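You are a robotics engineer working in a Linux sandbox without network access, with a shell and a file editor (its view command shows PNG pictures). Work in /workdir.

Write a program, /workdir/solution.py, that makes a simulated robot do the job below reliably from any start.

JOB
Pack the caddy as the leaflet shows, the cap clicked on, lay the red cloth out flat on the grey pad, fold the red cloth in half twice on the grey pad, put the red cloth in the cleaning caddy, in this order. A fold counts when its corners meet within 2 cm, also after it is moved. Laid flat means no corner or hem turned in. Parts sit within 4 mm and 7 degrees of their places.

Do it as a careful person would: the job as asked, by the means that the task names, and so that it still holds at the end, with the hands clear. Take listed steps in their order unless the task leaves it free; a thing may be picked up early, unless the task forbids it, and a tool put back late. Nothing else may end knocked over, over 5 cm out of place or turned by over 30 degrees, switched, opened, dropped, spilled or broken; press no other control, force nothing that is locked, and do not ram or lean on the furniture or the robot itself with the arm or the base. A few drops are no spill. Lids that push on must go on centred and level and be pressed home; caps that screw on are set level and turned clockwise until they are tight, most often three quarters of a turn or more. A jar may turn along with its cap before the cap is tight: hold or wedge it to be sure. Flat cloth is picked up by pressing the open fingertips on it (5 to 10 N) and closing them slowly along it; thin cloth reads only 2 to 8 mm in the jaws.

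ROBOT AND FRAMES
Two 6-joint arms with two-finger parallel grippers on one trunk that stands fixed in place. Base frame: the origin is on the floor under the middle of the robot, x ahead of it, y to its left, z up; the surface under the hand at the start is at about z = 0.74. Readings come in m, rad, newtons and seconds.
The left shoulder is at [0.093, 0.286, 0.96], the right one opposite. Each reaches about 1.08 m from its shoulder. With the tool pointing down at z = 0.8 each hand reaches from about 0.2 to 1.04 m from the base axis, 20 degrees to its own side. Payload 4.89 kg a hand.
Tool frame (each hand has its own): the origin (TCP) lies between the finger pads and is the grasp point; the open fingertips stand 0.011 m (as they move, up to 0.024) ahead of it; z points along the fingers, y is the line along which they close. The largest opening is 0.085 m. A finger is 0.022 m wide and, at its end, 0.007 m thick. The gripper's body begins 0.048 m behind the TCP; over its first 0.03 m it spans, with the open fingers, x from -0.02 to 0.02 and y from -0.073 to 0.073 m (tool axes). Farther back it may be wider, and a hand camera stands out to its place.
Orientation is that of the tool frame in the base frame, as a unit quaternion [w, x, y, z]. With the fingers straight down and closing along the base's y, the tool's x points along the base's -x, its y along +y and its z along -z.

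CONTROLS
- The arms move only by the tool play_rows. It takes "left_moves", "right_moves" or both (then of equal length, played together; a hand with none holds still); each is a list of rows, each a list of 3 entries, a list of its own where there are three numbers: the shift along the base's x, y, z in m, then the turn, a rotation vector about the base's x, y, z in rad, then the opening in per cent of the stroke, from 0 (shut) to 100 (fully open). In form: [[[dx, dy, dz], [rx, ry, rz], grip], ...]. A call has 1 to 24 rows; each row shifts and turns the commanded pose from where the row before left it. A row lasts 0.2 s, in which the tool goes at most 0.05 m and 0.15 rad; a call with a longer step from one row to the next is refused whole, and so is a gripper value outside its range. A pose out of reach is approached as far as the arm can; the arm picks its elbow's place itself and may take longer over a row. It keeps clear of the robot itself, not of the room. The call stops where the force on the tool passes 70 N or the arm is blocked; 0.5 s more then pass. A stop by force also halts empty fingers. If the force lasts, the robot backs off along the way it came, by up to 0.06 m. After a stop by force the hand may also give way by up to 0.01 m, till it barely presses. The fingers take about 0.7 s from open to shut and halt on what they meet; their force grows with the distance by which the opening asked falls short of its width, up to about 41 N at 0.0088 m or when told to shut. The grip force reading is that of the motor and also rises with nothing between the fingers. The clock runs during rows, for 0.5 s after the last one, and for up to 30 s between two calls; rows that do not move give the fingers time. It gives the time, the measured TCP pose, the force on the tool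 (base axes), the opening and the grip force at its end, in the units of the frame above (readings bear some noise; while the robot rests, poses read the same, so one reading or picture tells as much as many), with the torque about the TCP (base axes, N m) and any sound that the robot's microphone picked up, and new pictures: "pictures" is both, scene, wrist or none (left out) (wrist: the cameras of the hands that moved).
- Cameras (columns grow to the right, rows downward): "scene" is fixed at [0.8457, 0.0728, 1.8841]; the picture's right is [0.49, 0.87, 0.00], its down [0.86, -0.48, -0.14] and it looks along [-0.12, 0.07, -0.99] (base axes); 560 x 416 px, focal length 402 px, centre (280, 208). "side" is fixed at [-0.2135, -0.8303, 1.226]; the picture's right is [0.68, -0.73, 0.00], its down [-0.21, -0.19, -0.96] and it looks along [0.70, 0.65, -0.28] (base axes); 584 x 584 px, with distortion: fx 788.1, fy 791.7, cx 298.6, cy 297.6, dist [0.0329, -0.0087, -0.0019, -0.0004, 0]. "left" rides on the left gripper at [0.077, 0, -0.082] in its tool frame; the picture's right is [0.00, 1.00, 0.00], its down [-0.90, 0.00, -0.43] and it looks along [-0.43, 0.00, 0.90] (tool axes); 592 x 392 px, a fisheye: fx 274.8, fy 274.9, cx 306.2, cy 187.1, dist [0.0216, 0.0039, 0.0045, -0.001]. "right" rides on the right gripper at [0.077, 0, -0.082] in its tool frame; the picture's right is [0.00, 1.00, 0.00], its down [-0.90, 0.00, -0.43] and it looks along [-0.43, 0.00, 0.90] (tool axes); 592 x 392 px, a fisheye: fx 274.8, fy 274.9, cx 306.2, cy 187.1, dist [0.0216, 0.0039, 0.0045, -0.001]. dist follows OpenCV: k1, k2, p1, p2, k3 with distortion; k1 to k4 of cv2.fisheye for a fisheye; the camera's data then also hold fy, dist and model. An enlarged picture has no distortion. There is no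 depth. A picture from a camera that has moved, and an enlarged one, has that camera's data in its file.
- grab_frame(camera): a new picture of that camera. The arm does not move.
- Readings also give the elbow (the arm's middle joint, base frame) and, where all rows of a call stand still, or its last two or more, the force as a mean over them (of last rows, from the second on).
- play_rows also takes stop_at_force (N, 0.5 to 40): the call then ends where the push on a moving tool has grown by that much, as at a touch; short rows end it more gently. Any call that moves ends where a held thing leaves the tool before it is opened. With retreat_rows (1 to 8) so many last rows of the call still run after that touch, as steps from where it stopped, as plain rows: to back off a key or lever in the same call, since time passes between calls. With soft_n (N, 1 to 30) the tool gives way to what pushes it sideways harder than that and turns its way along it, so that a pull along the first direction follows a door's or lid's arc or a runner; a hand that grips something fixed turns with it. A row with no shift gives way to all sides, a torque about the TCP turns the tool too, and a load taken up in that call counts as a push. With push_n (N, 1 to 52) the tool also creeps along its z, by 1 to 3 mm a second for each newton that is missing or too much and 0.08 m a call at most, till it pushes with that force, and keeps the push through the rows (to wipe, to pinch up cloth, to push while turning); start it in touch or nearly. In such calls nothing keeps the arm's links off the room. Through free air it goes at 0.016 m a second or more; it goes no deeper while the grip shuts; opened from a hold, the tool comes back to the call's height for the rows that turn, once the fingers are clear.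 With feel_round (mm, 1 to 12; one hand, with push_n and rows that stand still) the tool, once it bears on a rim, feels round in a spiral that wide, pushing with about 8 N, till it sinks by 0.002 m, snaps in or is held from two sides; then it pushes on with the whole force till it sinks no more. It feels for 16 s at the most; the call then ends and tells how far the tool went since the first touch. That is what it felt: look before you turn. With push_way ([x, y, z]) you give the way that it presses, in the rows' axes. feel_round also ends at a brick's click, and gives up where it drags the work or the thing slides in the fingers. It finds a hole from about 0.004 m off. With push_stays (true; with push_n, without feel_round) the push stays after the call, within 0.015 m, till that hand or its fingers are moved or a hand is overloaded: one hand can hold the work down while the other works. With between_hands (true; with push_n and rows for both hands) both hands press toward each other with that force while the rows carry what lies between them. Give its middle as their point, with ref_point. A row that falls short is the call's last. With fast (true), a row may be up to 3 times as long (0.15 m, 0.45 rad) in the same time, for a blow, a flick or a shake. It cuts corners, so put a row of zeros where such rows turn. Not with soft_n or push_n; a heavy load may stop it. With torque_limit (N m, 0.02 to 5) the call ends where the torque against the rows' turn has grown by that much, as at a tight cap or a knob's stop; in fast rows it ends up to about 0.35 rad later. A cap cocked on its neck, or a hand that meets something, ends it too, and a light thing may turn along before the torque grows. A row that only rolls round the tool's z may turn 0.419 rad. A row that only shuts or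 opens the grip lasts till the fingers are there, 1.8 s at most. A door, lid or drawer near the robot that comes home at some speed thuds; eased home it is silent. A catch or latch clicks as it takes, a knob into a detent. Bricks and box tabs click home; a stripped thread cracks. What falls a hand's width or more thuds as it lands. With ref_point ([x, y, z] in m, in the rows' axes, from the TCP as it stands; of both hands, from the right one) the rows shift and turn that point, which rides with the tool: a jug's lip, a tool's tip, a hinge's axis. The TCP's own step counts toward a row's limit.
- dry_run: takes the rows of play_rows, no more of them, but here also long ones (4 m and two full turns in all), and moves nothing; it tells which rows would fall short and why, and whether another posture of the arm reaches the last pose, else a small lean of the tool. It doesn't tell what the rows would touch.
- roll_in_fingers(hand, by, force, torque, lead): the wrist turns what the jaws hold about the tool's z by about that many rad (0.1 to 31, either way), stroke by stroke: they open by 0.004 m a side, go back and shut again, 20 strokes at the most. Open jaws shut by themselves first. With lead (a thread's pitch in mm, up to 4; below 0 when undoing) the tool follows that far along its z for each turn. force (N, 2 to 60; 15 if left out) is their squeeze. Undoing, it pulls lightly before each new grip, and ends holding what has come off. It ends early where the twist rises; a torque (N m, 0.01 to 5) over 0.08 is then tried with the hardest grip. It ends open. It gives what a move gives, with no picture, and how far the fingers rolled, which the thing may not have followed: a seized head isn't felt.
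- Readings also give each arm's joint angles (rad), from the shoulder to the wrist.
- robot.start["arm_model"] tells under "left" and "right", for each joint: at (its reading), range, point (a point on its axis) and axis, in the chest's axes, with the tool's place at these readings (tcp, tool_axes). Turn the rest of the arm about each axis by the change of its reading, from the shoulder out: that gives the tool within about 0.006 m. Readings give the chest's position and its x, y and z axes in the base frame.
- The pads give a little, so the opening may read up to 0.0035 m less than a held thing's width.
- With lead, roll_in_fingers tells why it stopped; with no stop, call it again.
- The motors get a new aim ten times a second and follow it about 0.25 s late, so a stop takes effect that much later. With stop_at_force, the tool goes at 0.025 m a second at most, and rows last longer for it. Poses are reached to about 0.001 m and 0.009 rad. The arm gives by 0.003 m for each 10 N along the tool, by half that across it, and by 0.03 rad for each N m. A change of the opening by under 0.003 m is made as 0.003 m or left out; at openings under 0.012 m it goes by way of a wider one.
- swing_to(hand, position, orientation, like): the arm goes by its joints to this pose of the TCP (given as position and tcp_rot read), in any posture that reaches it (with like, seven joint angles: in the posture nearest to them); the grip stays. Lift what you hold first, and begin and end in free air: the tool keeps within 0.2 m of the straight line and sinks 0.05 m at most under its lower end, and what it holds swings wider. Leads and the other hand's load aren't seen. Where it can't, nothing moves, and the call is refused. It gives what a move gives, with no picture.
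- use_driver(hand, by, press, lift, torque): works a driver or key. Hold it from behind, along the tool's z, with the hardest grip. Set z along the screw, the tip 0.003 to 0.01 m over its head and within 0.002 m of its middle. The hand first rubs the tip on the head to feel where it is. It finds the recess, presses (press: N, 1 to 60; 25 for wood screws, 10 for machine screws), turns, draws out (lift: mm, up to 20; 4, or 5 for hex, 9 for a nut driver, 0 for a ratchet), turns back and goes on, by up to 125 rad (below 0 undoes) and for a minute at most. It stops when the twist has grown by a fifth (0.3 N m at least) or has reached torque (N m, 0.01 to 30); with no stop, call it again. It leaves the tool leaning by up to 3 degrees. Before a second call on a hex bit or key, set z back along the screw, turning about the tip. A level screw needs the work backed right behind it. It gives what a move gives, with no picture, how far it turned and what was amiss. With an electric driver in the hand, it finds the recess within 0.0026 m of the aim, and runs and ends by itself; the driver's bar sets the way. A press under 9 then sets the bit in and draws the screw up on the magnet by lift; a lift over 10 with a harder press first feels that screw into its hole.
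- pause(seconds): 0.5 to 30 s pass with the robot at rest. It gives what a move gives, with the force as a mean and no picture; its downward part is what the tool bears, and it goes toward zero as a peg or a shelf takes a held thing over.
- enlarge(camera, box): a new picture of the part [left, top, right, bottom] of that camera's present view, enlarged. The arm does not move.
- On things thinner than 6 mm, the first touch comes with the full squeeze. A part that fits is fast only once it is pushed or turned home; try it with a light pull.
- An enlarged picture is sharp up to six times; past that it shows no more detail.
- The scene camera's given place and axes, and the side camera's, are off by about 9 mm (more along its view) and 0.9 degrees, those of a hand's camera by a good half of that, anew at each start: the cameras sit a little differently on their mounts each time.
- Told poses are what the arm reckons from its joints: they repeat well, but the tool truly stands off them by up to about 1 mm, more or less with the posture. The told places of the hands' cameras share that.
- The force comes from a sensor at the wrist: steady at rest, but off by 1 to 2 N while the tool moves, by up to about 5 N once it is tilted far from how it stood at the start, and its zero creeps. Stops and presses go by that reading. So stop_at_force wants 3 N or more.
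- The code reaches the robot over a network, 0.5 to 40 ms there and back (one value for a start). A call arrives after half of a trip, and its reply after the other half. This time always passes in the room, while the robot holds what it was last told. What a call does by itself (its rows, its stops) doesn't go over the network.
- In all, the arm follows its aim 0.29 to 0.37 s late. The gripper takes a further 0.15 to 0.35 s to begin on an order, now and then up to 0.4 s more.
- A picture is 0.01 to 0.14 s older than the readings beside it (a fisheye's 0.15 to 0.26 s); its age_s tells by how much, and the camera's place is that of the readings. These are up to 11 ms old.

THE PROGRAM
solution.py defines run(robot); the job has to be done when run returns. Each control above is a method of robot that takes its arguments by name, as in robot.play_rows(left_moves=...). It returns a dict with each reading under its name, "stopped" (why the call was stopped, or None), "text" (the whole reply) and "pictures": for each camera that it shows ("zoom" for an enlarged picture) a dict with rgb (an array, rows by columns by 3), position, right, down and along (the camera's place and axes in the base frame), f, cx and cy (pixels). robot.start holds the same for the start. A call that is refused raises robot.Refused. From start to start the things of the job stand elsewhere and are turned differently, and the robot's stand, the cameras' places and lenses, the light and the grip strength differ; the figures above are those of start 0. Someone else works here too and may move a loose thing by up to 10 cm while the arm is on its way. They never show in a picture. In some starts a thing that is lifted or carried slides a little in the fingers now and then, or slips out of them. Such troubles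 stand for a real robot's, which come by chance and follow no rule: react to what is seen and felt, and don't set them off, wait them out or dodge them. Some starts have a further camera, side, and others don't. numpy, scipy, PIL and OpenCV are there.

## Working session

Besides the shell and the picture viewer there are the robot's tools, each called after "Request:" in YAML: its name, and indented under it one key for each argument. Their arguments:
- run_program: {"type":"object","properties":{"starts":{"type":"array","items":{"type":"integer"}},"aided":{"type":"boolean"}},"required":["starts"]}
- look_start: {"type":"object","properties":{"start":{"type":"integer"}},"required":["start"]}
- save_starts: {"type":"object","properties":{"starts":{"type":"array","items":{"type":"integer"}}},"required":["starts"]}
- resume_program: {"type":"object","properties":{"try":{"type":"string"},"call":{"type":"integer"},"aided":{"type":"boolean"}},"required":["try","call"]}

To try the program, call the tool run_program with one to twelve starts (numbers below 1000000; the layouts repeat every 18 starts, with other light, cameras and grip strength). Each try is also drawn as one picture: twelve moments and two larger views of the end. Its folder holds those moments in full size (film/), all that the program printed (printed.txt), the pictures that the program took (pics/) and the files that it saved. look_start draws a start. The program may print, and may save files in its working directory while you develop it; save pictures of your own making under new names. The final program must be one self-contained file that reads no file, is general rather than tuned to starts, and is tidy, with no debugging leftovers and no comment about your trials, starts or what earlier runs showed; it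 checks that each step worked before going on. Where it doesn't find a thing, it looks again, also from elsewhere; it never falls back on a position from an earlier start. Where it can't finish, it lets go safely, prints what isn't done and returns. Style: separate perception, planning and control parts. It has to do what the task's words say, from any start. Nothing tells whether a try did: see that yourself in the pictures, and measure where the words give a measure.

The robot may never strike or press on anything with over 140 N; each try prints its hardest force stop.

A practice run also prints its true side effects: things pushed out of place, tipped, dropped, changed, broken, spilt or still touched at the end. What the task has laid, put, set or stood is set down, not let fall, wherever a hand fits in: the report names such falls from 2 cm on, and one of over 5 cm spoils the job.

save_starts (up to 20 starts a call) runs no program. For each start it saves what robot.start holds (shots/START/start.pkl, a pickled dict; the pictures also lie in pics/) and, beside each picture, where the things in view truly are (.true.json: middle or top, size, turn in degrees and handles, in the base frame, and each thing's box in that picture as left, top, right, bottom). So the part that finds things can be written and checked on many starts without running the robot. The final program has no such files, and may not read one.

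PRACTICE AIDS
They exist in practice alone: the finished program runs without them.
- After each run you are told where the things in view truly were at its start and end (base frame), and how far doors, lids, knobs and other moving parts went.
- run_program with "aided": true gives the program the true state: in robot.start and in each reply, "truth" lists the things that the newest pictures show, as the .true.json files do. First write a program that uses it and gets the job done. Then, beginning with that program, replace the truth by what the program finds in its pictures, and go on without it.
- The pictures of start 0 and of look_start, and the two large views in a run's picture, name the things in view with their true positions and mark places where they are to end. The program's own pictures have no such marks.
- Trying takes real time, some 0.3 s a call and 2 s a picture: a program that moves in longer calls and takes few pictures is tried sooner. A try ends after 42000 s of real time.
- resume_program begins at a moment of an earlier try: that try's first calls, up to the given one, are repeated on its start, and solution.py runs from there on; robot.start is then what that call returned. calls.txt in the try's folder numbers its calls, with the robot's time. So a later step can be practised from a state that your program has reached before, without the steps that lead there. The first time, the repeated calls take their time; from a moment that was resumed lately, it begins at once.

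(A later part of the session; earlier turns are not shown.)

```bash
cd /workdir/dev; cat src/60_holds.py
```

```text
# ======================================================================================
# Planning: pinches of the cloth, and the ways along which it is carried
# ======================================================================================

PINCH_GAP, PINCH_HOVER = 0.042, 0.04
CLAMP_GAP, CLAMP_RUN, COMB, SHOVE_GAP = 0.05, 0.05, 0.055, 0.07
# The doubled cloth: how far its hems lie behind the fingers, its skew, and how far a corner juts out.
FLAP, SKEW, OVERHANG = 0.132, 0.31, 0.028
# The second fold: how high the spine and the corners rise, and how steeply the corners come down.
SPINE_RISE, CORNER_RISE, CORNER_PITCH = 0.098, 0.117, 0.7
# How far the upper corners are laid past the lower hems and short of their end, as they shift on being stowed.
LEAD = np.array([0.006, 0.002])
# The folded cloth: how far it is shoved over the table's edge, and how far off its middle it is clamped.
JUT, OFF_MIDDLE = 0.024, 0.022


class Hold:
    """Where a hand's shut fingertips are, the hand's yaw, and its tilt as a rotation vector.

    draw is how far the hand goes along its closing line while the jaws shut on the cloth.
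    """

    def __init__(self, point, yaw, tilt=(0.0, 0.0, 0.0), draw=0.0):
        self.p, self.yaw, self.tilt, self.draw = np.array(point, float), yaw, np.array(tilt, float), draw

    @classmethod
    def of(cls, pose):
        axis = np.cross(-UP, pose.R[:, 2])
        tilt = unit(axis) * math.atan2(np.linalg.norm(axis), -pose.R[2, 2])
        hold = cls(pose.p, bearing(-(turn(-tilt) @ pose.R)[:, 0]), tilt)
        return hold.shifted(pose.p - hold.pose().p)

    @property
    def line(self):
        return heading(self.yaw + math.pi / 2)

    def at(self, point):
        return Hold(point, self.yaw, self.tilt, self.draw)

    def shifted(self, shift):
        return self.at(self.p + shift)

    def tilted(self, tilt):
        return Hold(self.p, self.yaw, self.tilt + tilt, self.draw)

    def opened(self):
        return self.shifted(-self.draw * self.line)

    def toward(self, other, part):
        return Hold(self.p + part * (other.p - self.p), self.yaw + part * (other.yaw - self.yaw),
                    self.tilt + part * (other.tilt - self.tilt), other.draw)

    def pose(self, gap=0.0):
        """The tool's pose, with the lowest edge of its fingertips at the hold's height."""
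        R = turn(self.tilt) @ tool_axes(self.yaw)
        dip = 0.009 * abs(R[2, 0]) + (gap / 2 + 0.003) * abs(R[2, 1])
        return Pose(self.p - finger_reach(gap) * R[:, 2] + dip * UP, R)


def shifted(holds, shift):
    return {hand: hold.shifted(shift) for hand, hold in holds.items()}


def middle_of(holds):
    return np.mean([hold.p for hold in holds.values()], axis=0)


def inward(holds):
    """For each hand the level direction toward the other; none for a hand that works alone."""
    return {hand: unit(at_height(middle_of(holds) - hold.p, 0.0)) for hand, hold in holds.items()}


def spanned(holds, span):
    """Two holds, this far apart about their middle."""
    return {h: holds[h].at(middle_of(holds) - span / 2 * way) for h, way in inward(holds).items()}


def course(start, end, count, rise=1.0):
    """Holds from start to end, two hands as if joined by a rod; a rise over 1 changes height late."""
    first, last = middle_of(start), middle_of(end)

    def hold(hand, t):
        a, b = (start[hand].p - first)[:2], (end[hand].p - last)[:2]
        arm = (1 - t) * np.linalg.norm(a) + t * np.linalg.norm(b)
        point = first + t * (last - first) + arm * heading(bearing(a) + t * wrap(bearing(b) - bearing(a)))
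        return start[hand].toward(end[hand], t).at(at_height(point, start[hand].toward(end[hand], t ** rise).p[2]))

    return [{hand: hold(hand, t) for hand in start} for t in np.arange(1, count + 1) / count]


class Pinch:
    """Where the open fingers are set, the heading along which they close, and what that costs.

    sides tells which way the hand may face: to the left (1) or right (-1) of that heading.
    """

    def __init__(self, point, line, cost=0.0, sides=(1, -1)):
        self.p, self.line, self.cost, self.sides = point, line, cost, sides


class Grab:
    """One or two places by which to lift the cloth, each with the pinches that would do there.

    The cloth lies toward body from them; unseen is how much of the held hem may lie beyond them unseen.
    A pinch leaves a pleat, which falls open if it is let go over the table's edge: that is to drape.
    """

    def __init__(self, places, body=None, unseen=0.0, drape=False):
        self.places, self.body, self.unseen, self.drape = places, body, unseen, drape


def hem_grab(sheet, hem):
    """Holds near the ends of a hem, best with the fingers closing across it."""
    places = []
    for along, end in ((0.03, 1.0), (hem.length - 0.03, -1.0)):
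        point, out = hem.at(along)
        places.append([Pinch(point - inset * out, bearing(out) + end * skew, cost)
                       for inset, skew, cost in ((0.029, 0.0, 0.0), (0.029, math.pi / 4, 3.0),
                                                 (0.032, -math.pi / 4, 4.0), (0.016, math.pi / 2, 5.0))])
    return Grab(places, np.cross(UP, unit(places[1][0].p - places[0][0].p)),
                max(CLOTH_SIDE - hem.length, 0.0), hem.length > 0.22 and sheet.share > 0.38)


def tip_grab(sheet, tips):
    """Holds just inside tips of the outline, with both fingers on the cloth; None if there is no room."""
    middle, places = sheet.outline.mean(0), []
    for tip in tips:
        inside = unit(np.mean([p for p in sheet.outline if np.linalg.norm(p - tip) < 0.06], axis=0) - tip)
        pinches = [Pinch(tip + inset * inside, bearing(inside) + skew, 40 * inset)
                   for inset in (0.03, 0.04, 0.055) for skew in np.array([0, 2, 1, -1]) * math.pi / 4]
        places.append([pinch for pinch in pinches if sheet.depth(
            pinch.p + np.outer([0.025, 0.0, -0.025], heading(pinch.line))).min() > 0.002][:5])
    body = np.cross(UP, unit(tips[-1] - tips[0]))
    return Grab(places, body * math.copysign(1.0, body @ (middle - tips[0]))) if all(places) else None


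class Opener:
    """Chooses by what to lift the cloth so that it opens, from how it lies and what the last lifts gave.

    Hems that face the favoured way come first; a corner that is known to lie on top comes before all.
    """

    def __init__(self, favoured=np.zeros(3), corner=None):
        self.favoured, self.corner = favoured, corner
        self.shunned, self.spent, self.best, self.stalls = None, 0.0, 0.0, 0

    def fresh(self, hem):
        """Whether this is more than the piece of hem by which the cloth has just been laid."""
        return hem.length > self.spent or hem.at(hem.length / 2)[1][0] > -0.8

    def promise(self, hem, quad):
        """Of cloth that is all but flat, and so has a quad, the hems at its bluntest corners promise most."""
        if quad:
            return np.square(quad.blunt) @ (cdist(quad.corners, hem.line).min(1) < 0.09)
        return hem.merit + 0.07 * hem.at(hem.length / 2)[1] @ self.favoured

    def grabs(self, sheet, quad):
        """By a long hem, the cloth's two ends, a short hem or one corner; in another order once it stalls."""
        self.stalls = self.stalls + 1 if sheet.share < self.best + 0.03 else 0
        self.best = max(self.best - 0.03, sheet.share)
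        hems = sorted(filter(self.fresh, sheet.hems()), key=lambda hem: -self.promise(hem, quad))
        long = [hem for hem in hems if hem.merit > 0.08 and hem.length > 0.16]
        short = [hem for hem in hems if hem not in long and hem.merit > 0.055 and hem.length > 0.12]
        tips = sheet.tips(self.shunned)
        grabs = [tip_grab(sheet, [tip]) for tip in tips
                 if self.corner is not None and np.linalg.norm(tip - self.corner) < 0.05]
        grabs += [hem_grab(sheet, hem) for hem in long]
        grabs += [tip_grab(sheet, sheet.ends())] if sheet.share < 0.7 else []
        grabs += [hem_grab(sheet, hem) for hem in short]
        grabs = list(filter(None, grabs + [tip_grab(sheet, [tip]) for tip in tips[:2]]))
        patience = 5 if long and long[0].length > 0.26 and not quad else 2
        first = max(self.stalls - patience, 0) % max(len(grabs), 1)
        return grabs[first:] + grabs[:first]

    def note(self, holds, doubled):
        """Takes in where the hands have laid the cloth down, and which of them held it doubled."""
        span = np.ptp([hold.p[1] for hold in holds.values()])
        self.corner, self.favoured, self.spent = None, np.zeros(3), span + 0.1 if span < 0.19 else 0.0
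        if len(holds) == 1:
            self.shunned, self.best, self.stalls = middle_of(holds), 0.0, 0
        elif len(doubled) == 1:
            self.favoured = inward(holds)[doubled[0]]


class Carry:
    """A plan for the cloth: the holds at which it is pinched and let go, and the way it is laid."""

    def __init__(self, cost, start, end, way):
        self.cost, self.start, self.end, self.way = cost, start, end, way

    def hanging(self, holds, back, height):
        """Upright holds this far short of the given ones, and this much higher."""
        return {h: hold.shifted(height * UP - back * self.way).tilted(-hold.tilt) for h, hold in holds.items()}

    def aloft(self, holds, height=0.335):
        """The holds from which the whole hanging cloth is laid."""
        return self.hanging(holds, 0.31, height)

    def leaning(self, holds, angle):
        """The holds with the wrists ahead of the fingertips by this angle."""
        return {h: hold.tilted(angle * np.cross(UP, self.way)) for h, hold in holds.items()}


class ClothPlanner:
    """Finds postures in which the hands hold the cloth, clear of the room and of each other."""

    def __init__(self, arms, room):
        self.arms, self.room = arms, room
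        self.boxes = Boxes(room.boxes(cloth=False) + [room.slab(-0.015)])

    def options(self, hand, hold, level):
        """(cost, hold, balls) for each lean that the hand can take; level keeps both fingertips down."""
        arm, options = self.arms[hand], []
        axes = [(0.0, hold.line)] + ([] if level else [(1.5, heading(hold.yaw))])
        for (cost, axis), lean in itertools.product(axes, np.arange(-0.72, 0.73, 0.09)):
            leaning = hold.tilted(lean * axis)
            shut, wide = leaning.pose(), leaning.opened().pose(PINCH_GAP)
            if arm.reaches(shut, 0.012) and arm.reaches(wide.raised(PINCH_HOVER), 0.008):
                free = self.boxes.gap(arm.balls(wide, PINCH_GAP))
                if free > 0.004:
                    options.append((cost + 3 * lean ** 2 + 40 * max(0.015 - free, 0.0), leaning,
                                    arm.balls(shut, 0.02)))
        return sorted(options, key=lambda option: option[0])

    @staticmethod
    def together(options):
        """The cheapest of the hands' options that leave room for each other: its cost and holds."""
        for choice in sorted(itertools.product(*options.values()), key=lambda c: sum(o[0] for o in c)):
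            if len(choice) == 1 or ball_gap(choice[0][2], choice[1][2]) > 0.012:
                return sum(o[0] for o in choice), {h: o[1] for h, o in zip(options, choice)}
        return np.inf, None

    def carries(self, pinches, motion, way, cost=0.0):
        """The cheapest ways to pinch the cloth and to let it go after a motion, which is a Pose."""
        swing, choices = bearing(motion.R[:, 0]), {}
        steady = (inward({hand: options[0] for hand, options in pinches.items()}) if len(pinches) > 1
                  else dict.fromkeys(pinches, -way @ motion.R))
        for hand in pinches:
            arm, choices[hand] = self.arms[hand], []
            for pinch, side in ((pinch, side) for pinch in pinches[hand] for side in pinch.sides):
                start = Hold(pinch.p, pinch.line + side * math.pi / 2)
                start.draw = PINCH_GAP / 2 * start.line @ steady[hand]
                start.p += start.draw * start.line
                end = Hold(motion.apply(start.p), start.yaw + swing, draw=start.draw)
                roll = arm.roll(start.pose()) - swing + wrap(arm.outward(end.p) - arm.outward(start.p))
                if abs(roll) < arm.roll_limit - 0.3:
                    first, last = (self.options(hand, hold, hold is start) for hold in (start, end))
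                    if first and last:
                        choices[hand].append((pinch.cost + first[0][0] + last[0][0], pinch.cost, first, last))
        carries = []
        for choice in sorted(itertools.product(*choices.values()), key=lambda c: sum(o[0] for o in c)):
            if len(carries) > 2 and sum(o[0] for o in choice) > min(c.cost for c in carries) - cost:
                break
            a, start = self.together({h: o[2] for h, o in zip(choices, choice)})
            b, end = self.together({h: o[3] for h, o in zip(choices, choice)}) if start else (a, None)
            if end:
                carries.append(Carry(cost + a + b + sum(o[1] for o in choice), start, end, way))
        return carries

    def feasible(self, carries, steps):
        """The cheapest carry for which the hands can follow the holds that steps(carry) gives."""
        return next((carry for carry in sorted(carries, key=lambda c: c.cost)[:12]
                     if all(map(self.allows, steps(carry)))), None)

    def allows(self, holds, gap=0.0):
        try:
            return bool(self.poses(holds, gap))
        except Trouble:
            return False

    def spreading(self, grab):
        """How to lift the cloth by a grab and lay it toward the robot, with the same face up if possible."""
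        pad, points = self.room.pad, np.array([place[0].p for place in grab.places])
        goal = pad.apply([-0.13 - min(grab.unseen / 4, 0.025), 0.005 + min(grab.unseen / 2, 0.055), 0.002])
        way = -pad.R[:, 0]
        for body in (grab.body, -grab.body):
            swing = wrap(bearing(-way) - bearing(body))
            if abs(swing) < 2.0:
                R = turn(UP * swing)
                order = 1 if (R @ (points[0] - points[1])) @ pad.R[:, 1] > 0 else -1
                carry = self.feasible(
                    self.carries(dict(zip(HANDS, grab.places[::order])), Pose(goal - R @ points.mean(0), R), way),
                    lambda c: course(c.start, c.aloft(c.end), 10, 0.5) + course(c.aloft(c.end), c.end, 6)
                    + [self.beyond_brink(c.end, 0.035)])
                if carry:
                    carry.flip = body is not grab.body  #D
                    return carry
        return None

    def beyond_brink(self, holds, distance, way=None):
        """The holds, shifted back along the way till all are this far past the table's edge."""
        pad = self.room.pad
        way = pad.R[:, 0] if way is None else way
        inside = max(self.inside(hold.p) for hold in holds.values())
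        return shifted(holds, -(inside + distance) / (way @ pad.R[:, 0]) * way)

    def inside(self, point):
        """How far behind the table's near edge a point lies."""
        return self.room.pad.inverse().apply(point)[0] + self.room.brink

    def sliding(self, quad, edge):
        """The holds by which the shut fingertips draw the cloth, by this edge, to the pad's middle."""
        out, sheet = quad.outs[edge], quad.sheet
        now = Pose(at_height(quad.midpoint(edge), self.room.pad.p[2]), turn(UP * bearing(out)))
        breadth = now.inverse().apply(sheet.outline)[:, 1]
        goal = self.room.pad @ Pose(np.zeros(3), turn(UP * edge * math.pi / 2))
        motion = goal @ Pose([CLOTH_SIDE / 2, -(breadth.min() + breadth.max()) / 2, 0.0]) @ now.inverse()
        points = []
        for side in (1, -1):
            line = now.apply([[-0.022 - run, side * (quad.lengths[edge] / 2 - 0.035 - run / 2), 0.0]
                              for run in np.arange(0.0, 0.1, 0.005)])
            points.append(line[np.argmax(sheet.depth(line) > 0.016)])
        points.sort(key=lambda point: -point[1] - 0.3 * point[0])
        for order, yaw in itertools.product((1, -1), (0.0, 0.6, -0.6, 1.5)):
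            start = {h: Hold(point, SIDES[h] * yaw) for h, point in zip(HANDS, points[::order])}
            end = {h: Hold(motion.apply(hold.p), hold.yaw + bearing(motion.R[:, 0])) for h, hold in start.items()}
            steps = [start] + course(start, end, 14)
            if all(map(self.allows, steps)):
                return steps
        raise Trouble("the hands have no room to slide the cloth")

    def hauling(self, grab):
        """How one hand lifts the cloth by a grab and trails it over the pad."""
        carries, pinches = [], grab.places[0]
        for hand, cost in (("left", 0.0), ("right", 1.0)):
            carries += self.carries({hand: pinches}, Pose(np.zeros(3)), np.zeros(3), cost)
        return self.feasible(carries, lambda c: self.trailing(c.start))

    def trailing(self, holds):
        """The holds by which one hand takes the cloth aloft and lays it across the pad."""
        pad, (hand, hold), arms = self.room.pad, next(iter(holds.items())), self.arms
        last = pad.apply([-0.06, 0.27 if hand == "left" else 0.2, 0.006])
        first = pad.apply([0.05, -0.08, 0.42])
        high, end = ({hand: Hold(point, hold.yaw + arms[hand].outward(point) - arms[hand].outward(hold.p))}
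                     for point in (first, last))
        up = {hand: hold.shifted(0.2 * UP).tilted(-hold.tilt)}
        return course(holds, up, 7) + course(up, high, 12, 0.6) + course(high, high, 2) + course(high, end, 22)

    def folding(self, quad, keeper):
        """How to lift the cloth by its middle line and lay it doubled, its spine away from the robot.

        It is laid askew, so that its corners on the keeper's side jut out over the table's edge.
        """
        pad, side, carries = self.room.pad, SIDES[keeper], []
        way = pad.R @ heading(side * SKEW)
        corner = pad.apply([-self.room.brink - OVERHANG, side * 0.132, 0.006])
        goal = corner + FLAP * way - side * CLOTH_SIDE / 2 * np.cross(UP, way)
        for edge in range(4):
            ends = np.array([quad.midpoint((edge + 1) % 4), quad.midpoint((edge - 1) % 4)])
            middle, out = ends.mean(0), np.cross(unit(ends[0] - ends[1]), UP)
            pinches = {hand: [Pinch(end - 0.017 * unit(end - middle), bearing(out),
                                    sides=(-side,) if hand == keeper else (1, -1))]
                       for hand, end in zip(HANDS, ends)}
            swing = wrap(bearing(way) - bearing(out))
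            if abs(swing) < 2.0:
                R = turn(UP * swing)
                carries += self.carries(pinches, Pose(goal - R @ middle, R), way, abs(swing))
        return self.feasible(carries, lambda c: self.doubling(c, c.start)
                             + [shifted(c.leaning(c.end, 0.5), 0.05 * way)])

    def doubling(self, carry, holds):
        """The holds by which the pinched middle line rises, goes back and draws its flaps over the table's edge."""
        up = {h: hold.shifted(0.165 * UP).tilted(-hold.tilt) for h, hold in carry.start.items()}
        back = shifted(self.beyond_brink(carry.end, 0.045, carry.way), 0.16 * UP)
        low, end = shifted(back, -0.125 * UP), carry.leaning(carry.end, 0.5)
        over = carry.leaning(shifted(low, 0.14 * carry.way - 0.012 * UP), 0.5)
        return (course(holds, up, 8) + course(up, back, 14) + course(back, low, 7)
                + course(low, over, 10) + course(over, end, 8))

    def clamping(self, hand, point, way, side):
        """The hold that takes a jutting hem by its faces, on the line through a point and along the way.

        It is as level as the arm allows, and its fingertips all but meet the table's flank;
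        its camera is on the right (side 1) or left (-1).
        """
        ahead, arm = self.room.pad.R[:, 0], self.arms[hand]
        clear = 0.002 + 0.011 * abs(np.cross(ahead, way)[2])
        point = at_height(point - (self.inside(point) + clear) / (way @ ahead) * way, self.room.pad.p[2] - 0.003)
        for dip in np.arange(0.0, 0.51, 0.05):
            hold = Hold(point, bearing(way) + side * math.pi / 2, (math.pi / 2 - dip) * np.cross(way, UP))
            if all(arm.reaches(hold.shifted(-back * way - 0.006 * UP).pose(), 0.006) for back in (0.0, CLAMP_RUN)):
                return hold
        raise Trouble("the %s hand does not reach the cloth's hem" % hand)

    def combing(self, hand, point, way, side):
        """The stages of clamping a drooping corner: the lower finger rises beside it and runs along the table."""
        hold, ahead = self.clamping(hand, point, way, side), self.room.pad.R[:, 0]
        square = self.clamping(hand, hold.p, ahead, side)
        aside = square.shifted(side * COMB * np.cross(ahead, UP))
        return [(0, aside.shifted(-0.031 * UP), CLAMP_GAP), (7, aside.shifted(-0.01 * UP), 0.024),
                (12, square.shifted(-0.006 * UP), 0.024), (4, hold.shifted(-0.007 * UP), 0.014), (1, hold, 0.0)]

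    def scooping(self, hand, point, way, side):
        """The stages of clamping a drooping hem: the lower finger draws back as it rises, and straightens it."""
        hold = self.clamping(hand, point, way, side)
        return [(rows, hold.shifted(-back * way - down * UP), gap) for rows, back, down, gap in (
            (0, 0.0045, 0.031, CLAMP_GAP), (7, 0.009, 0.012, 0.024), (4, 0.001, 0.008, 0.024),
            (3, 0.0, 0.007, 0.014), (1, 0.0, 0.0, 0.0))]

    @staticmethod
    def staged(stages):
        """The poses and openings that lead through these stages."""
        steps = [stages[0][1:]]
        for (_, first, wide), (rows, last, narrow) in zip(stages, stages[1:]):
            steps += [(first.toward(last, t), wide + t * (narrow - wide)) for t in np.arange(1, rows + 1) / rows]
        return [hold.pose(gap) for hold, gap in steps], [gap for _, gap in steps]

    def turning_over(self, holds, keeper, middle, way):
        """The holds by which one end of the doubled cloth goes over the line through middle along way.

        It rises slack, so as not to drag the other end, and comes down less so.
        """
        steps, across = [], np.cross(UP, way)
        for part in np.arange(1, 29) / 28:
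            side = math.cos(math.pi * part) * 0.4 + (1 - 2 * part) * 0.6
            height = 1 - side ** 1.1 if side > 0 else (1 - (-side) ** 1.4) ** 0.75
            steps.append({})
            for hand, hold in holds.items():
                rise, roll, pitch = (SPINE_RISE, 1, 0.0) if hand == keeper else (CORNER_RISE, -1, CORNER_PITCH)
                arm, landing = (hold.p - middle) @ across, self.room.pad.p[2] + 0.01 - hold.p[2]
                steps[-1][hand] = Hold(hold.p + arm * (side - 1) * across + (rise * height + part * landing) * UP,
                                       hold.yaw + SIDES[keeper] * roll * part * math.pi,
                                       hold.tilt + pitch * max(2 * part - 1, 0.0) * across)
        return steps

    @staticmethod
    def steered(steps, motion):
        """The steps, bent more and more till they end where this motion takes their last holds."""
        shifts = {hand: motion.apply(hold.p) - hold.p for hand, hold in steps[-1].items()}
        return [{hand: hold.shifted(min(1.5 * (i + 1) / len(steps), 1.0) * shifts[hand])
                 for hand, hold in holds.items()} for i, holds in enumerate(steps)]

    def wringing(self, quad, corner):
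        """The holds by which one hand draws the flat cloth away from under the other's shut fingertips.

        Those stay just over the cloth, so that a corner that is turned in passes under them and unrolls.
        """
        tip, lack = at_height(quad.corners[corner], self.room.pad.p[2]), quad.tucked[corner] + 0.003
        out = unit(quad.outs[corner] + quad.outs[corner - 1])
        still, grip = tip - (0.026 + 1.2 * lack) * out + 0.0035 * UP, tip - 0.35 * out
        order = 1 if out @ self.room.pad.R[:, 1] > 0 else -1
        for hands, yaw in itertools.product((HANDS[::order], HANDS[::-order]), (0.0, 0.6, -0.6, 1.5)):
            start = {hands[0]: Hold(still, wrap(bearing(out) + math.pi / 2, math.pi)),
                     hands[1]: Hold(grip, SIDES[hands[1]] * yaw)}
            end = {**start, hands[1]: start[hands[1]].shifted(-(0.02 + 1.4 * lack) * out)}
            steps = [start] + [{h: start[h].toward(end[h], t) for h in hands} for t in np.arange(1, 13) / 12]
            if all(map(self.allows, steps + [shifted(start, PINCH_HOVER * UP), shifted(end, PINCH_HOVER * UP)])):
                return hands, steps
        raise Trouble("the hands have no room to smooth the cloth")

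    def shoving(self, quad, grip, way, jut):
        """A hand, and the holds by which its open fingers shove the folded cloth from behind.

        The cloth turns in line with the way, and the grip point of its hems comes to jut out this far.
        """
        pad, out = self.room.pad, quad.outs[0]
        swing, mean = turn(UP * (bearing(way) - bearing(out))), unit(out + way)
        middle = quad.midpoint(0) - CLOTH_SIDE / 4 * out
        back = at_height(quad.midpoint(0) + 0.011 * out, pad.p[2])
        run = (self.inside(middle + swing @ (grip - middle)) + jut) / (mean @ pad.R[:, 0])
        goal = middle + swing @ (back - middle) - run * mean
        for hand, lean in itertools.product(HANDS, (0.0, 0.15, 0.3)):
            start, end = ({hand: Hold(point, bearing(facing), lean * np.cross(facing, UP))}
                          for point, facing in ((back + 0.01 * out, out), (goal, way)))
            if self.arms[hand].reaches(start[hand].pose(SHOVE_GAP)) and self.allows(start, SHOVE_GAP):
                return hand, [start] + course(start, end, 14)
        raise Trouble("the hands have no room to shove the folded cloth")

    def stowing(self, hold, aside):
        """The Carry that lays the folded cloth, clamped this far left of its near hem's middle, in the tray."""
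        caddy = self.room.caddy
        way = -caddy.R[:, 1]
        end = caddy.apply(Caddy.TRAY_MIDDLE) + 0.052 * way + 0.8 * aside * np.cross(way, UP) + 0.006 * UP
        swing = wrap(bearing(-way) - bearing(hold.pose().R[:, 2]))
        return Carry(0.0, {"right": hold}, {"right": Hold(end, hold.yaw + swing, 0.55 * np.cross(UP, way))}, way)

    @staticmethod
    def ferrying(carry):
        """The holds by which the folded cloth is peeled off the pad and goes over to the caddy."""
        up = {h: hold.shifted(0.145 * UP + 0.09 * hold.pose().R[:, 2]).tilted(-0.9 * hold.tilt)
              for h, hold in carry.start.items()}
        return course(carry.start, up, 14, 0.8) + course(up, carry.hanging(carry.end, 0.2, 0.14), 14)

    @staticmethod
    def bedding(carry, holds):
        """The holds by which the hanging folded cloth is drawn over the caddy's wall into the tray."""
        low = carry.hanging(carry.end, 0.165, 0.1)
        inside = carry.leaning(carry.hanging(carry.end, 0.07, 0.045), 0.55)
        return course(holds, low, 4) + course(low, inside, 8) + course(inside, carry.end, 7)

    def poses(self, holds, gap=0.0):
        """Poses for these holds, leaning as little more as reach and room demand."""
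        for apart in np.arange(0.0, 0.7, 0.06):
            poses = {}
            for (hand, hold), way in zip(holds.items(), inward(holds).values()):
                arm = self.arms[hand]
                outward = np.cross(heading(arm.outward(hold.p)), UP)
                leaning = (hold.tilted(apart * np.cross(UP, -way) + lean * outward).pose(gap)
                           for lean in np.arange(0.0, 1.2, 0.03))
                poses[hand] = next((pose for pose in leaning if arm.reaches(pose, 0.005)), None)
                if poses[hand] is None:
                    raise Trouble("the %s hand does not reach where the cloth has to go" % hand)
            balls = [self.arms[h].balls(pose, gap) for h, pose in poses.items()]
            if min(map(self.boxes.gap, balls)) < 0.002:
                break
            if len(balls) == 1 or ball_gap(*balls) > 0.008:
                return poses
        raise Trouble("the hands have no room to carry the cloth")

    def path(self, steps, gaps=0.0):
        """For each hand, the poses for a list of holds."""
        poses = [self.poses(holds, gap) for holds, gap in zip(steps, np.broadcast_to(gaps, len(steps)))]
        return {hand: [step[hand] for step in poses] for hand in poses[0]}
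```

```bash
cd /workdir/dev; cat src/80_fold.py src/90_job.py
```

```text
# ======================================================================================
# Control: spreading, folding and stowing the cloth
# ======================================================================================

PINCH_FORCE = 7.0
# Least openings of the shut jaws with two plies of cloth between them, as in a pinch, and with four.
TWO_PLIES, FOUR_PLIES = 0.0017, 0.0031


class Pincher:
    """Takes hold of cloth, carries it and lets it go."""

    def __init__(self, rig, room, survey):
        self.rig, self.room, self.survey = rig, room, survey
        self.planner = self.sheet = None

    def inspect(self):
        """Looks at the cloth and at what stands round it, with the hands out of the way."""
        self.sheet = self.survey.cloth()
        self.planner = ClothPlanner(self.rig.arms, self.room)
        inspected(self, self.sheet)  #D
        return self.sheet

    def holding(self, hand):
        return self.rig.asked[hand] == 0.0 and 0.0012 < self.rig.gap(hand) < 0.03

    def follow(self, steps, gaps=None, **options):
        """Takes the hands through a list of holds; returns the last."""
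        path = self.planner.path(steps, 0.0 if gaps is None else gaps)
        self.rig.move(path, None if gaps is None else dict.fromkeys(path, gaps), **options)
        return steps[-1]

    def carry(self, steps, **options):
        """The same with the cloth in the fingers."""
        holds = self.follow(steps, **options)
        if not all(map(self.holding, holds)):
            raise Trouble("the cloth has slipped from the fingers")
        return holds

    def press(self, hand, force):
        """Lowers the hand from just over the cloth till it pushes on it."""
        rig = self.rig
        idle = rig.force(hand)[2]
        for _ in range(3):
            rig.grip({hand: rig.asked[hand]}, rows=6, push_n=force, push_way=[0, 0, -1])
            if rig.force(hand)[2] - idle > 0.65 * force:
                break
        log("  press", hand, balance(rig, hand))  #D

    def pinch(self, holds):
        """Presses the open fingertips on the cloth, shuts them along it and lifts it a little."""
        rig, empty, lifted = self.rig, list(holds), {}
        for hand in sorted(holds, key=lambda h: -holds[h].p[0]):
            rig.travel(hand, holds[hand].opened().pose(PINCH_GAP).raised(PINCH_HOVER), PINCH_GAP)
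        for gap in PINCH_GAP + np.array([0.0, 0.006, 0.012]):
            for hand in empty:
                pose = holds[hand].opened().pose(gap)
                if gap > PINCH_GAP:
                    rig.move({hand: pose.raised(PINCH_HOVER)}, {hand: gap}, step=0.01)
                rig.move({hand: pose.raised(0.006)}, step=0.01, stop_at_force=5.0)
                self.press(hand, PINCH_FORCE)
            self.gather({hand: holds[hand] for hand in empty}, gap)
            lifted.update({h: holds[h].at(Hold.of(rig.pose(h)).p + 0.018 * UP) for h in empty})
            try:
                rig.move({h: lifted[h].pose() for h in empty}, step=0.005)
            except Stopped:
                rig.rest()
            pinched(rig, holds)  #D
            empty = [hand for hand in holds if rig.gap(hand) < TWO_PLIES]
            if not empty:
                return lifted
        raise Trouble("the fingers did not catch the cloth")

    def gather(self, holds, gap):
        """Shuts the pressed fingers slowly, rubbing a little; they rise as they grow longer."""
        rig, parts = self.rig, np.minimum(np.arange(1, 14) / 10, 1.0)
        gaps = np.where(gap * (1 - parts) > 0.012, gap * (1 - parts), 0.0)
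        rise = finger_reach(0.0) - finger_reach(gap) - 0.0008
        rig.play({h: [rig.pose(h).shifted(t * (hold.draw * hold.line + rise * UP)
                                          + 0.0006 * (i % 2) * heading(hold.yaw)) for i, t in enumerate(parts)]
                  for h, hold in holds.items()}, dict.fromkeys(holds, gaps))

    def lay_down(self, holds, end):
        """Lowers the pinched cloth to the end holds, or till a hand bears on it, and lets it go."""
        self.carry(course(holds, end, 3), stop_at_force=8.0)
        self.unpinch({h: hold.shifted(max(Hold.of(self.rig.pose(h)).p[2] - hold.p[2], 0.0) * UP)
                      for h, hold in end.items()})

    def unpinch(self, holds):
        """Opens the fingers on the cloth as they were shut, which smooths the pinch out, and lifts them."""
        for gap in np.arange(PINCH_GAP, 0.013, -0.008):
            opened = {h: hold.toward(hold.opened(), gap / PINCH_GAP) for h, hold in holds.items()}
            if self.planner.allows(opened, gap):
                break
        gaps = np.maximum(gap * np.minimum(np.arange(2, 10) / 7, 1.0), 0.012)
        self.follow([holds] + course(holds, opened, 7), gaps)
        self.withdraw(opened)

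    def withdraw(self, holds):
        """Lifts the empty hands; the robot may take the end of their push for a loss, and stop."""
        gap = max(self.rig.asked[hand] for hand in holds)
        try:
            self.follow([shifted(holds, PINCH_HOVER * UP)], [gap])
        except Stopped:
            self.follow([shifted(holds, PINCH_HOVER * UP)], [gap])

    def free_hands(self):
        """Frees the hands after trouble; cloth that hangs from one of them is laid on the pad."""
        rig, pad = self.rig, self.room.pad
        holder = next((hand for hand in HANDS if self.holding(hand)
                       and rig.pose(hand).p[2] > pad.p[2] + 0.07), None)
        for hand in HANDS:
            if hand != holder and not rig.parked(hand):
                rig.grip({hand: max(rig.gap(hand), 0.03)})
                clear = rig.arms[hand].drawn_in(backed_off(rig.pose(hand), 0.04))
                rig.move({hand: [clear, rig.arms[hand].drawn_in(clear.raised(0.03))]}, step=0.015)
                rig.park(hand)
        if holder:
            try:
                self.follow(self.planner.trailing({holder: Hold.of(rig.pose(holder))}))
            finally:
                self.unpinch({holder: Hold.of(rig.pose(holder))})


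class Spreader(Pincher):
    """Lays the cloth flat on the pad."""

    def __init__(self, rig, room, survey):
        super().__init__(rig, room, survey)
        self.opener, self.smoothed = Opener(), False

    def lay_flat(self):
        """Works on the cloth till it lies flat on the pad; returns its Quad."""
        for _ in self.rig.attempts(60):
            sheet = self.inspect()
            try:
                quad = Quad(sheet) if sheet.share > 0.9 else None
                if not self.improve(sheet, quad):
                    return quad
            except Trouble as trouble:
                log("TROUBLE", trouble)  #D
                print("Trying again, as %s." % trouble)
                self.free_hands()
        raise Hopeless("the cloth does not lie flat")

    def improve(self, sheet, quad):
        """Does what the cloth needs next; tells whether it needed anything."""
        pad = self.room.pad
        if sheet.share > 0.96 and not self.smoothed and not quad.flaw(0, 0.012) and quad.tucked.max() > 0.01:
            self.smoothed = True
            self.smooth(quad, int(np.argmax(quad.tucked)))
        elif quad and not quad.flaw(0):
            if np.abs(pad.inverse().apply(quad.corners)[:, :2]).max() < Pad.SIDE / 2 - 0.002:
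                return False
            self.slide(quad, int(np.argmax(quad.outs @ (pad.p - quad.middle))))
        elif not any(map(self.open_out, self.opener.grabs(sheet, quad))):
            raise Trouble("the hands cannot reach the cloth")
        return True

    def smooth(self, quad, corner):
        """Unrolls a corner that is turned in, and presses it down."""
        (ironing, drawing), steps = self.planner.wringing(quad, corner)
        log("  SMOOTH", ironing, quad.corners[corner], quad.tucked)  #D
        holds = self.drag(steps, [drawing])
        shot(self.rig, "wrung", holds[ironing].p, 0.15)  #D
        self.press(ironing, PINCH_FORCE)
        self.withdraw(holds)

    def open_out(self, grab):
        """Lifts the cloth by a grab and lays it down again; tells whether the hands could reach it."""
        alone = len(grab.places) == 1
        carry = self.planner.hauling(grab) if alone else self.planner.spreading(grab)
        if carry is None:
            return False
        planned(self, carry)  #D
        holds, self.smoothed = self.pinch(carry.start), False
        if alone:
            *steps, end = self.planner.trailing(holds)
            self.opener.note(end, [])
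            self.lay_down(self.carry(steps), end)
        else:
            span = self.stretch(carry, holds)
            doubled = [hand for hand in HANDS if self.rig.gap(hand) > FOUR_PLIES + 0.0004]
            self.opener.note(spanned(carry.end, span), doubled)
            self.lay_out(grab, carry, span)
        return True

    def stretch(self, carry, holds):
        """Takes the pinched cloth aloft and draws it taut; returns how far apart the hands then are."""
        rig = self.rig
        span = min(np.linalg.norm(holds["left"].p - holds["right"].p) - 0.002, 0.26)
        holds = self.carry(course(holds, carry.aloft(spanned(carry.end, span)), 20, 0.5))
        if not 0.22 < span < 0.25:
            rig.rest()
            apart = course(holds, spanned(holds, 0.42), int((0.42 - span) / 0.005))
            self.carry([holds] + list(itertools.takewhile(self.planner.allows, apart)), stop_at_force=3.0)
            span = np.linalg.norm(Hold.of(rig.pose("left")).p - Hold.of(rig.pose("right")).p) - 0.003
        hung(rig, span)  #D
        return span

    def lay_out(self, grab, carry, span):
        """Trails the hanging cloth over the pad and lets it go: a bundle well inside, a sheet past the edge."""
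        end = shifted(spanned(carry.end, span), max(span / 2 - 0.15, 0.0) * self.room.pad.R[:, 1])
        hang = 0.252 + min(grab.unseen / 3, 0.06)
        high, touching, trailing = carry.aloft(end), carry.aloft(end, hang), carry.hanging(end, 0.2, hang - 0.035)
        low = self.carry(course(high, touching, 4) + course(touching, trailing, 7)
                         + course(trailing, shifted(end, 0.012 * UP), 13))
        hem = at_height(middle_of(low), middle_of(end)[2])
        sheet = self.survey.cloth_round(hem - 0.14 * carry.way, 0.4)
        log("  extent", [round(sheet.breadth(hem, -carry.way, d), 3) for d in (0.1, 0.2, 0.22)], grab.drape); sheet.share and inspected(self, sheet)  #D
        if grab.drape and sheet.breadth(hem, -carry.way, 0.205) > 0.24:
            self.unpinch(self.carry(course(low, self.planner.beyond_brink(end, 0.035), 7)))
            self.slide(Quad(self.inspect()), 0)
        elif not sheet.breadth(hem, -carry.way, 0.12):
            back = shifted(end, -0.08 * carry.way)
            self.lay_down(self.carry(course(low, shifted(back, 0.03 * UP), 6)), back)
        else:
            self.lay_down(low, end)

    def slide(self, quad, edge):
        """Draws the cloth by this edge to the pad's middle."""
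        self.withdraw(self.drag(self.planner.sliding(quad, edge), HANDS))

    def drag(self, steps, pressing):
        """Takes the shut fingertips through the holds, with these hands pressed on the cloth."""
        rig, above = self.rig, shifted(steps[0], PINCH_HOVER * UP)
        for hand, pose in sorted(self.planner.poses(above).items(), key=lambda item: -item[1].p[0]):
            rig.travel(hand, pose, 0.0)
        self.follow(course(above, {h: hold.shifted(0.005 * (h in pressing) * UP) for h, hold in steps[0].items()}, 4))
        for hand in pressing:
            self.press(hand, 4.0)
        depth = {h: (Hold.of(rig.pose(h)).p[2] - steps[0][h].p[2]) * UP for h in HANDS}
        return self.follow([{h: hold.shifted(depth[h]) for h, hold in holds.items()} for holds in steps + steps[-1:]])


class Folder(Spreader):
    """Folds the flat cloth and stows it, and looks at it after each step."""

    def fold_once(self, quad):
        """Folds the flat cloth in half; returns its Quad, and the hand and hold that keep an end of its spine."""
        keeper = HANDS[int(self.room.pad.p[1] < -0.02)]
        carry, free = self.planner.folding(quad, keeper), other_hand(keeper)
        if carry is None:
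            raise Trouble("the hands cannot reach the cloth's middle line")
        planned(self, carry)  #D
        self.opener = Opener(favoured=-carry.way)
        carry.end = self.carry(self.planner.doubling(carry, self.pinch(carry.start)))
        shot(self.rig, "down", middle_of(carry.end) - 0.05 * carry.way)  #D
        self.slip_off(free, carry.end[free], 0.045 * carry.way - 0.003 * UP, 0.045)
        waiting = self.planner.clamping(free, carry.end[keeper].p, carry.way, SIDES[keeper])
        self.rig.travel(free, waiting.shifted(-CLAMP_RUN * carry.way).pose(), CLAMP_GAP)
        middle = at_height(middle_of(carry.end) - 0.06 * carry.way, self.room.pad.p[2] + 0.002)
        return self.checked(self.survey.cloth_round(middle, 0.4), 1), keeper, carry.end[keeper]

    def checked(self, sheet, folds):
        """The Quad of a sheet that should be neatly folded so many times."""
        sheet.share and inspected(self, sheet); log("FOLD", folds, corner_spread(self.rig)); checkpoint(self.rig, "fold%d" % folds)  #D
        if abs(sheet.share * 2 ** folds - 1) > 0.25:
            raise Trouble("the cloth is not folded in half")
        quad = Quad(sheet)
        if quad.flaw(folds):
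            raise Trouble("the fold is not neat: " + quad.flaw(folds))
        return quad

    def slip_off(self, hand, hold, run, gap=0.022):
        """Opens the fingers a little and draws them off the cloth's edge."""
        self.follow([{hand: hold}] * 5, np.minimum(gap, [0.022, 0.022, 0.03, 0.038, 0.046]))
        self.withdraw(self.follow(course({hand: hold}, {hand: hold.shifted(run)}, 6), [gap] * 6))

    def clamp(self, hand, stages, least):
        """Shuts the level fingers on all plies of a hem that juts out over the table's edge; returns the hold.

        The fingers come in at the first stage and go through the others; each is (rows, hold, opening).
        """
        rig, hold = self.rig, stages[-1][1]
        poses, gaps = self.planner.staged(stages)
        back = -CLAMP_RUN * unit(at_height(poses[0].R[:, 2], 0.0))
        for _ in range(2):
            rig.travel(hand, poses[0].shifted(back), gaps[0])
            rig.move({hand: poses[0]}, step=0.012, stop_at_force=6.0)
            tipshot(rig, [hand], "open", 0.0, 0.12)  #D
            rig.play({hand: poses[1:-1]}, {hand: gaps[1:-1]})
            tipshot(rig, [hand], "combed", 0.0, 0.12)  #D
            rig.move({hand: poses[-1]}, {hand: gaps[-1]})
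            rig.grip({hand: 0.0})
            pinched(rig, [hand]); shot(rig, "clamp", hold.p, 0.2)  #D
            if rig.gap(hand) > least:
                return hold
            rig.grip({hand: gaps[0]})
            rig.move({hand: poses[-1].shifted(back)}, step=0.012)
        raise Trouble("the fingers did not catch all plies")

    def fold_again(self, quad, keeper, spine):
        """Takes the jutting corners, and turns that end of the doubled cloth over onto the other."""
        planner, free, side = self.planner, other_hand(keeper), SIDES[keeper]
        near, far = quad.corners[[2, 3][::int(side)]]
        outward = unit(near - far)
        way = side * np.cross(outward, UP)
        corners = self.clamp(free, planner.combing(free, near - 0.012 * outward, way, side), TWO_PLIES)
        holds = {keeper: spine, free: corners}
        steps, lay = planner.turning_over(holds, keeper, (near + far) / 2, way), quad.sheet.end(far, -outward, way)
        self.carry(steps[:14])
        shot(self.rig, "mid", quad.middle + 0.05 * UP, 0.35)  #D
        sheet = self.survey.cloth_round(far + 0.07 * (way + outward), 0.26)
        sheet.share and inspected(self, sheet)  #D
        lies = sheet.end(far, -outward, way)
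        log("  crept", lay.p, lies.p, np.degrees(bearing((lies @ lay.inverse()).R[:, 0])))  #D
        holds = self.carry(planner.steered(steps[14:], lies.shifted(LEAD @ [-way, outward]) @ lay.inverse()))
        shot(self.rig, "over", middle_of(holds), 0.25)  #D
        self.opener = Opener(corner=lies.p)
        self.slip_off(keeper, holds[keeper], 0.03 * way + 0.012 * UP)
        self.slip_off(free, holds[free], -0.028 * way + 0.012 * UP)
        quad = self.checked(self.inspect(), 2)
        log("  corners off", np.linalg.norm((quad.corners - lies.p)[:, :2], axis=1).min())  #D
        if np.linalg.norm((quad.corners - lies.p)[:, :2], axis=1).min() > 0.017:
            raise Trouble("the upper corners lie past the lower ones")
        return quad

    def shove(self, hand, steps):
        """Sets the open fingers on the pad behind the folded cloth, and takes them through the holds."""
        rig, pose = self.rig, steps[0][hand].pose(SHOVE_GAP)
        rig.travel(hand, pose.raised(PINCH_HOVER), SHOVE_GAP)
        rig.move({hand: pose.raised(0.004)}, step=0.012, stop_at_force=5.0)
        self.press(hand, 3.0)
        sunk = (rig.pose(hand).p[2] - pose.p[2] + 0.0005) * UP
        steps = [shifted(holds, sunk) for holds in steps]
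        self.follow(steps + steps[-1:], [SHOVE_GAP] * (len(steps) + 1))
        shot(rig, "shoved", middle_of(steps[-1]) - 0.06 * self.room.pad.R[:, 0], 0.25)  #D
        self.withdraw(self.follow([shifted(steps[-1], 0.008 * self.room.pad.R[:, 0] + 0.002 * UP)], [SHOVE_GAP]))

    def take_folded(self, quad, aside):
        """Brings the folded cloth's hems over the table's edge and clamps them, this far left of their middle."""
        depth = (quad.midpoint(0) - quad.midpoint(2)) @ quad.outs[0]

        def grip():
            return quad.midpoint(0) + aside * np.cross(UP, quad.outs[0]) - depth * quad.outs[0]

        way, dent = self.room.pad.R[:, 0], 0.004
        for _ in range(4):
            self.shove(*self.planner.shoving(quad, grip(), way, JUT + dent))
            quad = Quad(self.inspect())
            way, short = quad.outs[0], self.planner.inside(grip()) + JUT
            log("  jut", JUT - short, "skew", math.degrees(bearing(way)))  #D
            if short < 0.009:
                return self.clamp("right", self.planner.scooping("right", grip(), way, -1), FOUR_PLIES)
            dent = min(dent + short / 3, 0.01)
        raise Trouble("the folded cloth does not come to the table's edge")

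    def stow(self, quad, open_side):
        """Lays the folded cloth in the caddy's tray; its corners lie to the left (1) or right (-1)."""
        room, aside = self.room, open_side * OFF_MIDDLE
        hold = self.take_folded(quad, aside)
        self.opener = Opener()
        holds = self.carry(self.planner.ferrying(self.planner.stowing(hold, aside)))
        shot(self.rig, "ferry", self.rig.pose("right").p - 0.08 * UP)  #D
        self.survey.track_caddy(Box(Pose(holds["right"].p - 0.08 * UP), (0.2, 0.2, 0.18), is_round=True))
        self.planner = ClothPlanner(self.rig.arms, room)
        carry = self.planner.stowing(hold, aside)
        holds = self.carry(self.planner.bedding(carry, holds))
        shot(self.rig, "down", room.caddy.apply(Caddy.TRAY_MIDDLE))  #D
        self.slip_off("right", holds["right"], 0.018 * carry.way + 0.02 * UP)
        sheet = self.inspect()
        shot(self.rig, "stowed", room.caddy.apply(Caddy.TRAY_MIDDLE))  #D
        log("STOWED", corner_spread(self.rig)); checkpoint(self.rig, "stowed")  #D
        if np.abs(room.caddy.inverse().apply(sheet.outline) - Caddy.TRAY_MIDDLE)[:, :2].max() > 0.118:
            raise Trouble("the cloth does not lie inside the tray")
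        if not 0.2 < sheet.share < 0.3 or Quad(sheet).blunt.max() > 0.04:
            raise Trouble("the cloth has come out of its folds")
# ======================================================================================
# The job
# ======================================================================================

class Job:
    """Takes the steps in their order, and keeps the list of what is still to do."""

    CLOTH_STEPS = ["lay the cloth flat", "fold it once", "fold it again", "put it in the caddy"]

    def __init__(self, robot):
        room = Room()
        self.rig = Rig(robot, room)
        self.survey = Survey(self.rig, room)
        self.packer = Packer(self.rig, room, self.survey)
        self.folder = Folder(self.rig, room, self.survey)
        self.to_do = ["pack the " + part.name for part in PARTS] + self.CLOTH_STEPS

    def work(self):
        self.survey.begin()
        checkpoint(self.rig, "begin")  #D
        for part in PARTS:
            self.survey.overview()
            self.packer.pack(part)
            self.to_do.pop(0)
            checkpoint(self.rig, part.name.split()[-1])  #D
        for attempt in self.rig.attempts(8):
            self.to_do = list(self.CLOTH_STEPS)
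            try:
                if attempt:
                    self.folder.free_hands()
                return self.see_to_cloth()
            except Trouble as trouble:
                print("Starting afresh with the cloth, as %s." % trouble)
                log("TROUBLE afresh", trouble)  #D
        raise Hopeless("the cloth does not come out right")

    def see_to_cloth(self):
        quad = self.folder.lay_flat()
        checkpoint(self.rig, "flat")  #D
        self.to_do.pop(0)
        quad, keeper, spine = self.folder.fold_once(quad)
        self.to_do.pop(0)
        quad = self.folder.fold_again(quad, keeper, spine)
        self.to_do.pop(0)
        self.folder.stow(quad, -SIDES[keeper])
        self.to_do.pop(0)

    def let_go(self):
        """Sets down what the hands hold and takes them clear, as far as that can be done."""
        worker = self.packer if len(self.to_do) > len(self.CLOTH_STEPS) else self.folder
        for step in (worker.free_hands, self.rig.park):
            try:
                step()
            except Trouble as trouble:
                print("While letting go: %s." % trouble)


def run(robot):
    debug_start(robot)  #D
    job = Job(robot)
    try:
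        job.work()
    except (Trouble, Hopeless) as reason:
        log("GIVING UP", reason)  #D
        print("Giving up, as %s." % reason)
        job.let_go()
    except Exception: log(traceback.format_exc())  #D
    print("Not done: %s." % ", ".join(job.to_do) if job.to_do else "The job is done.")
```

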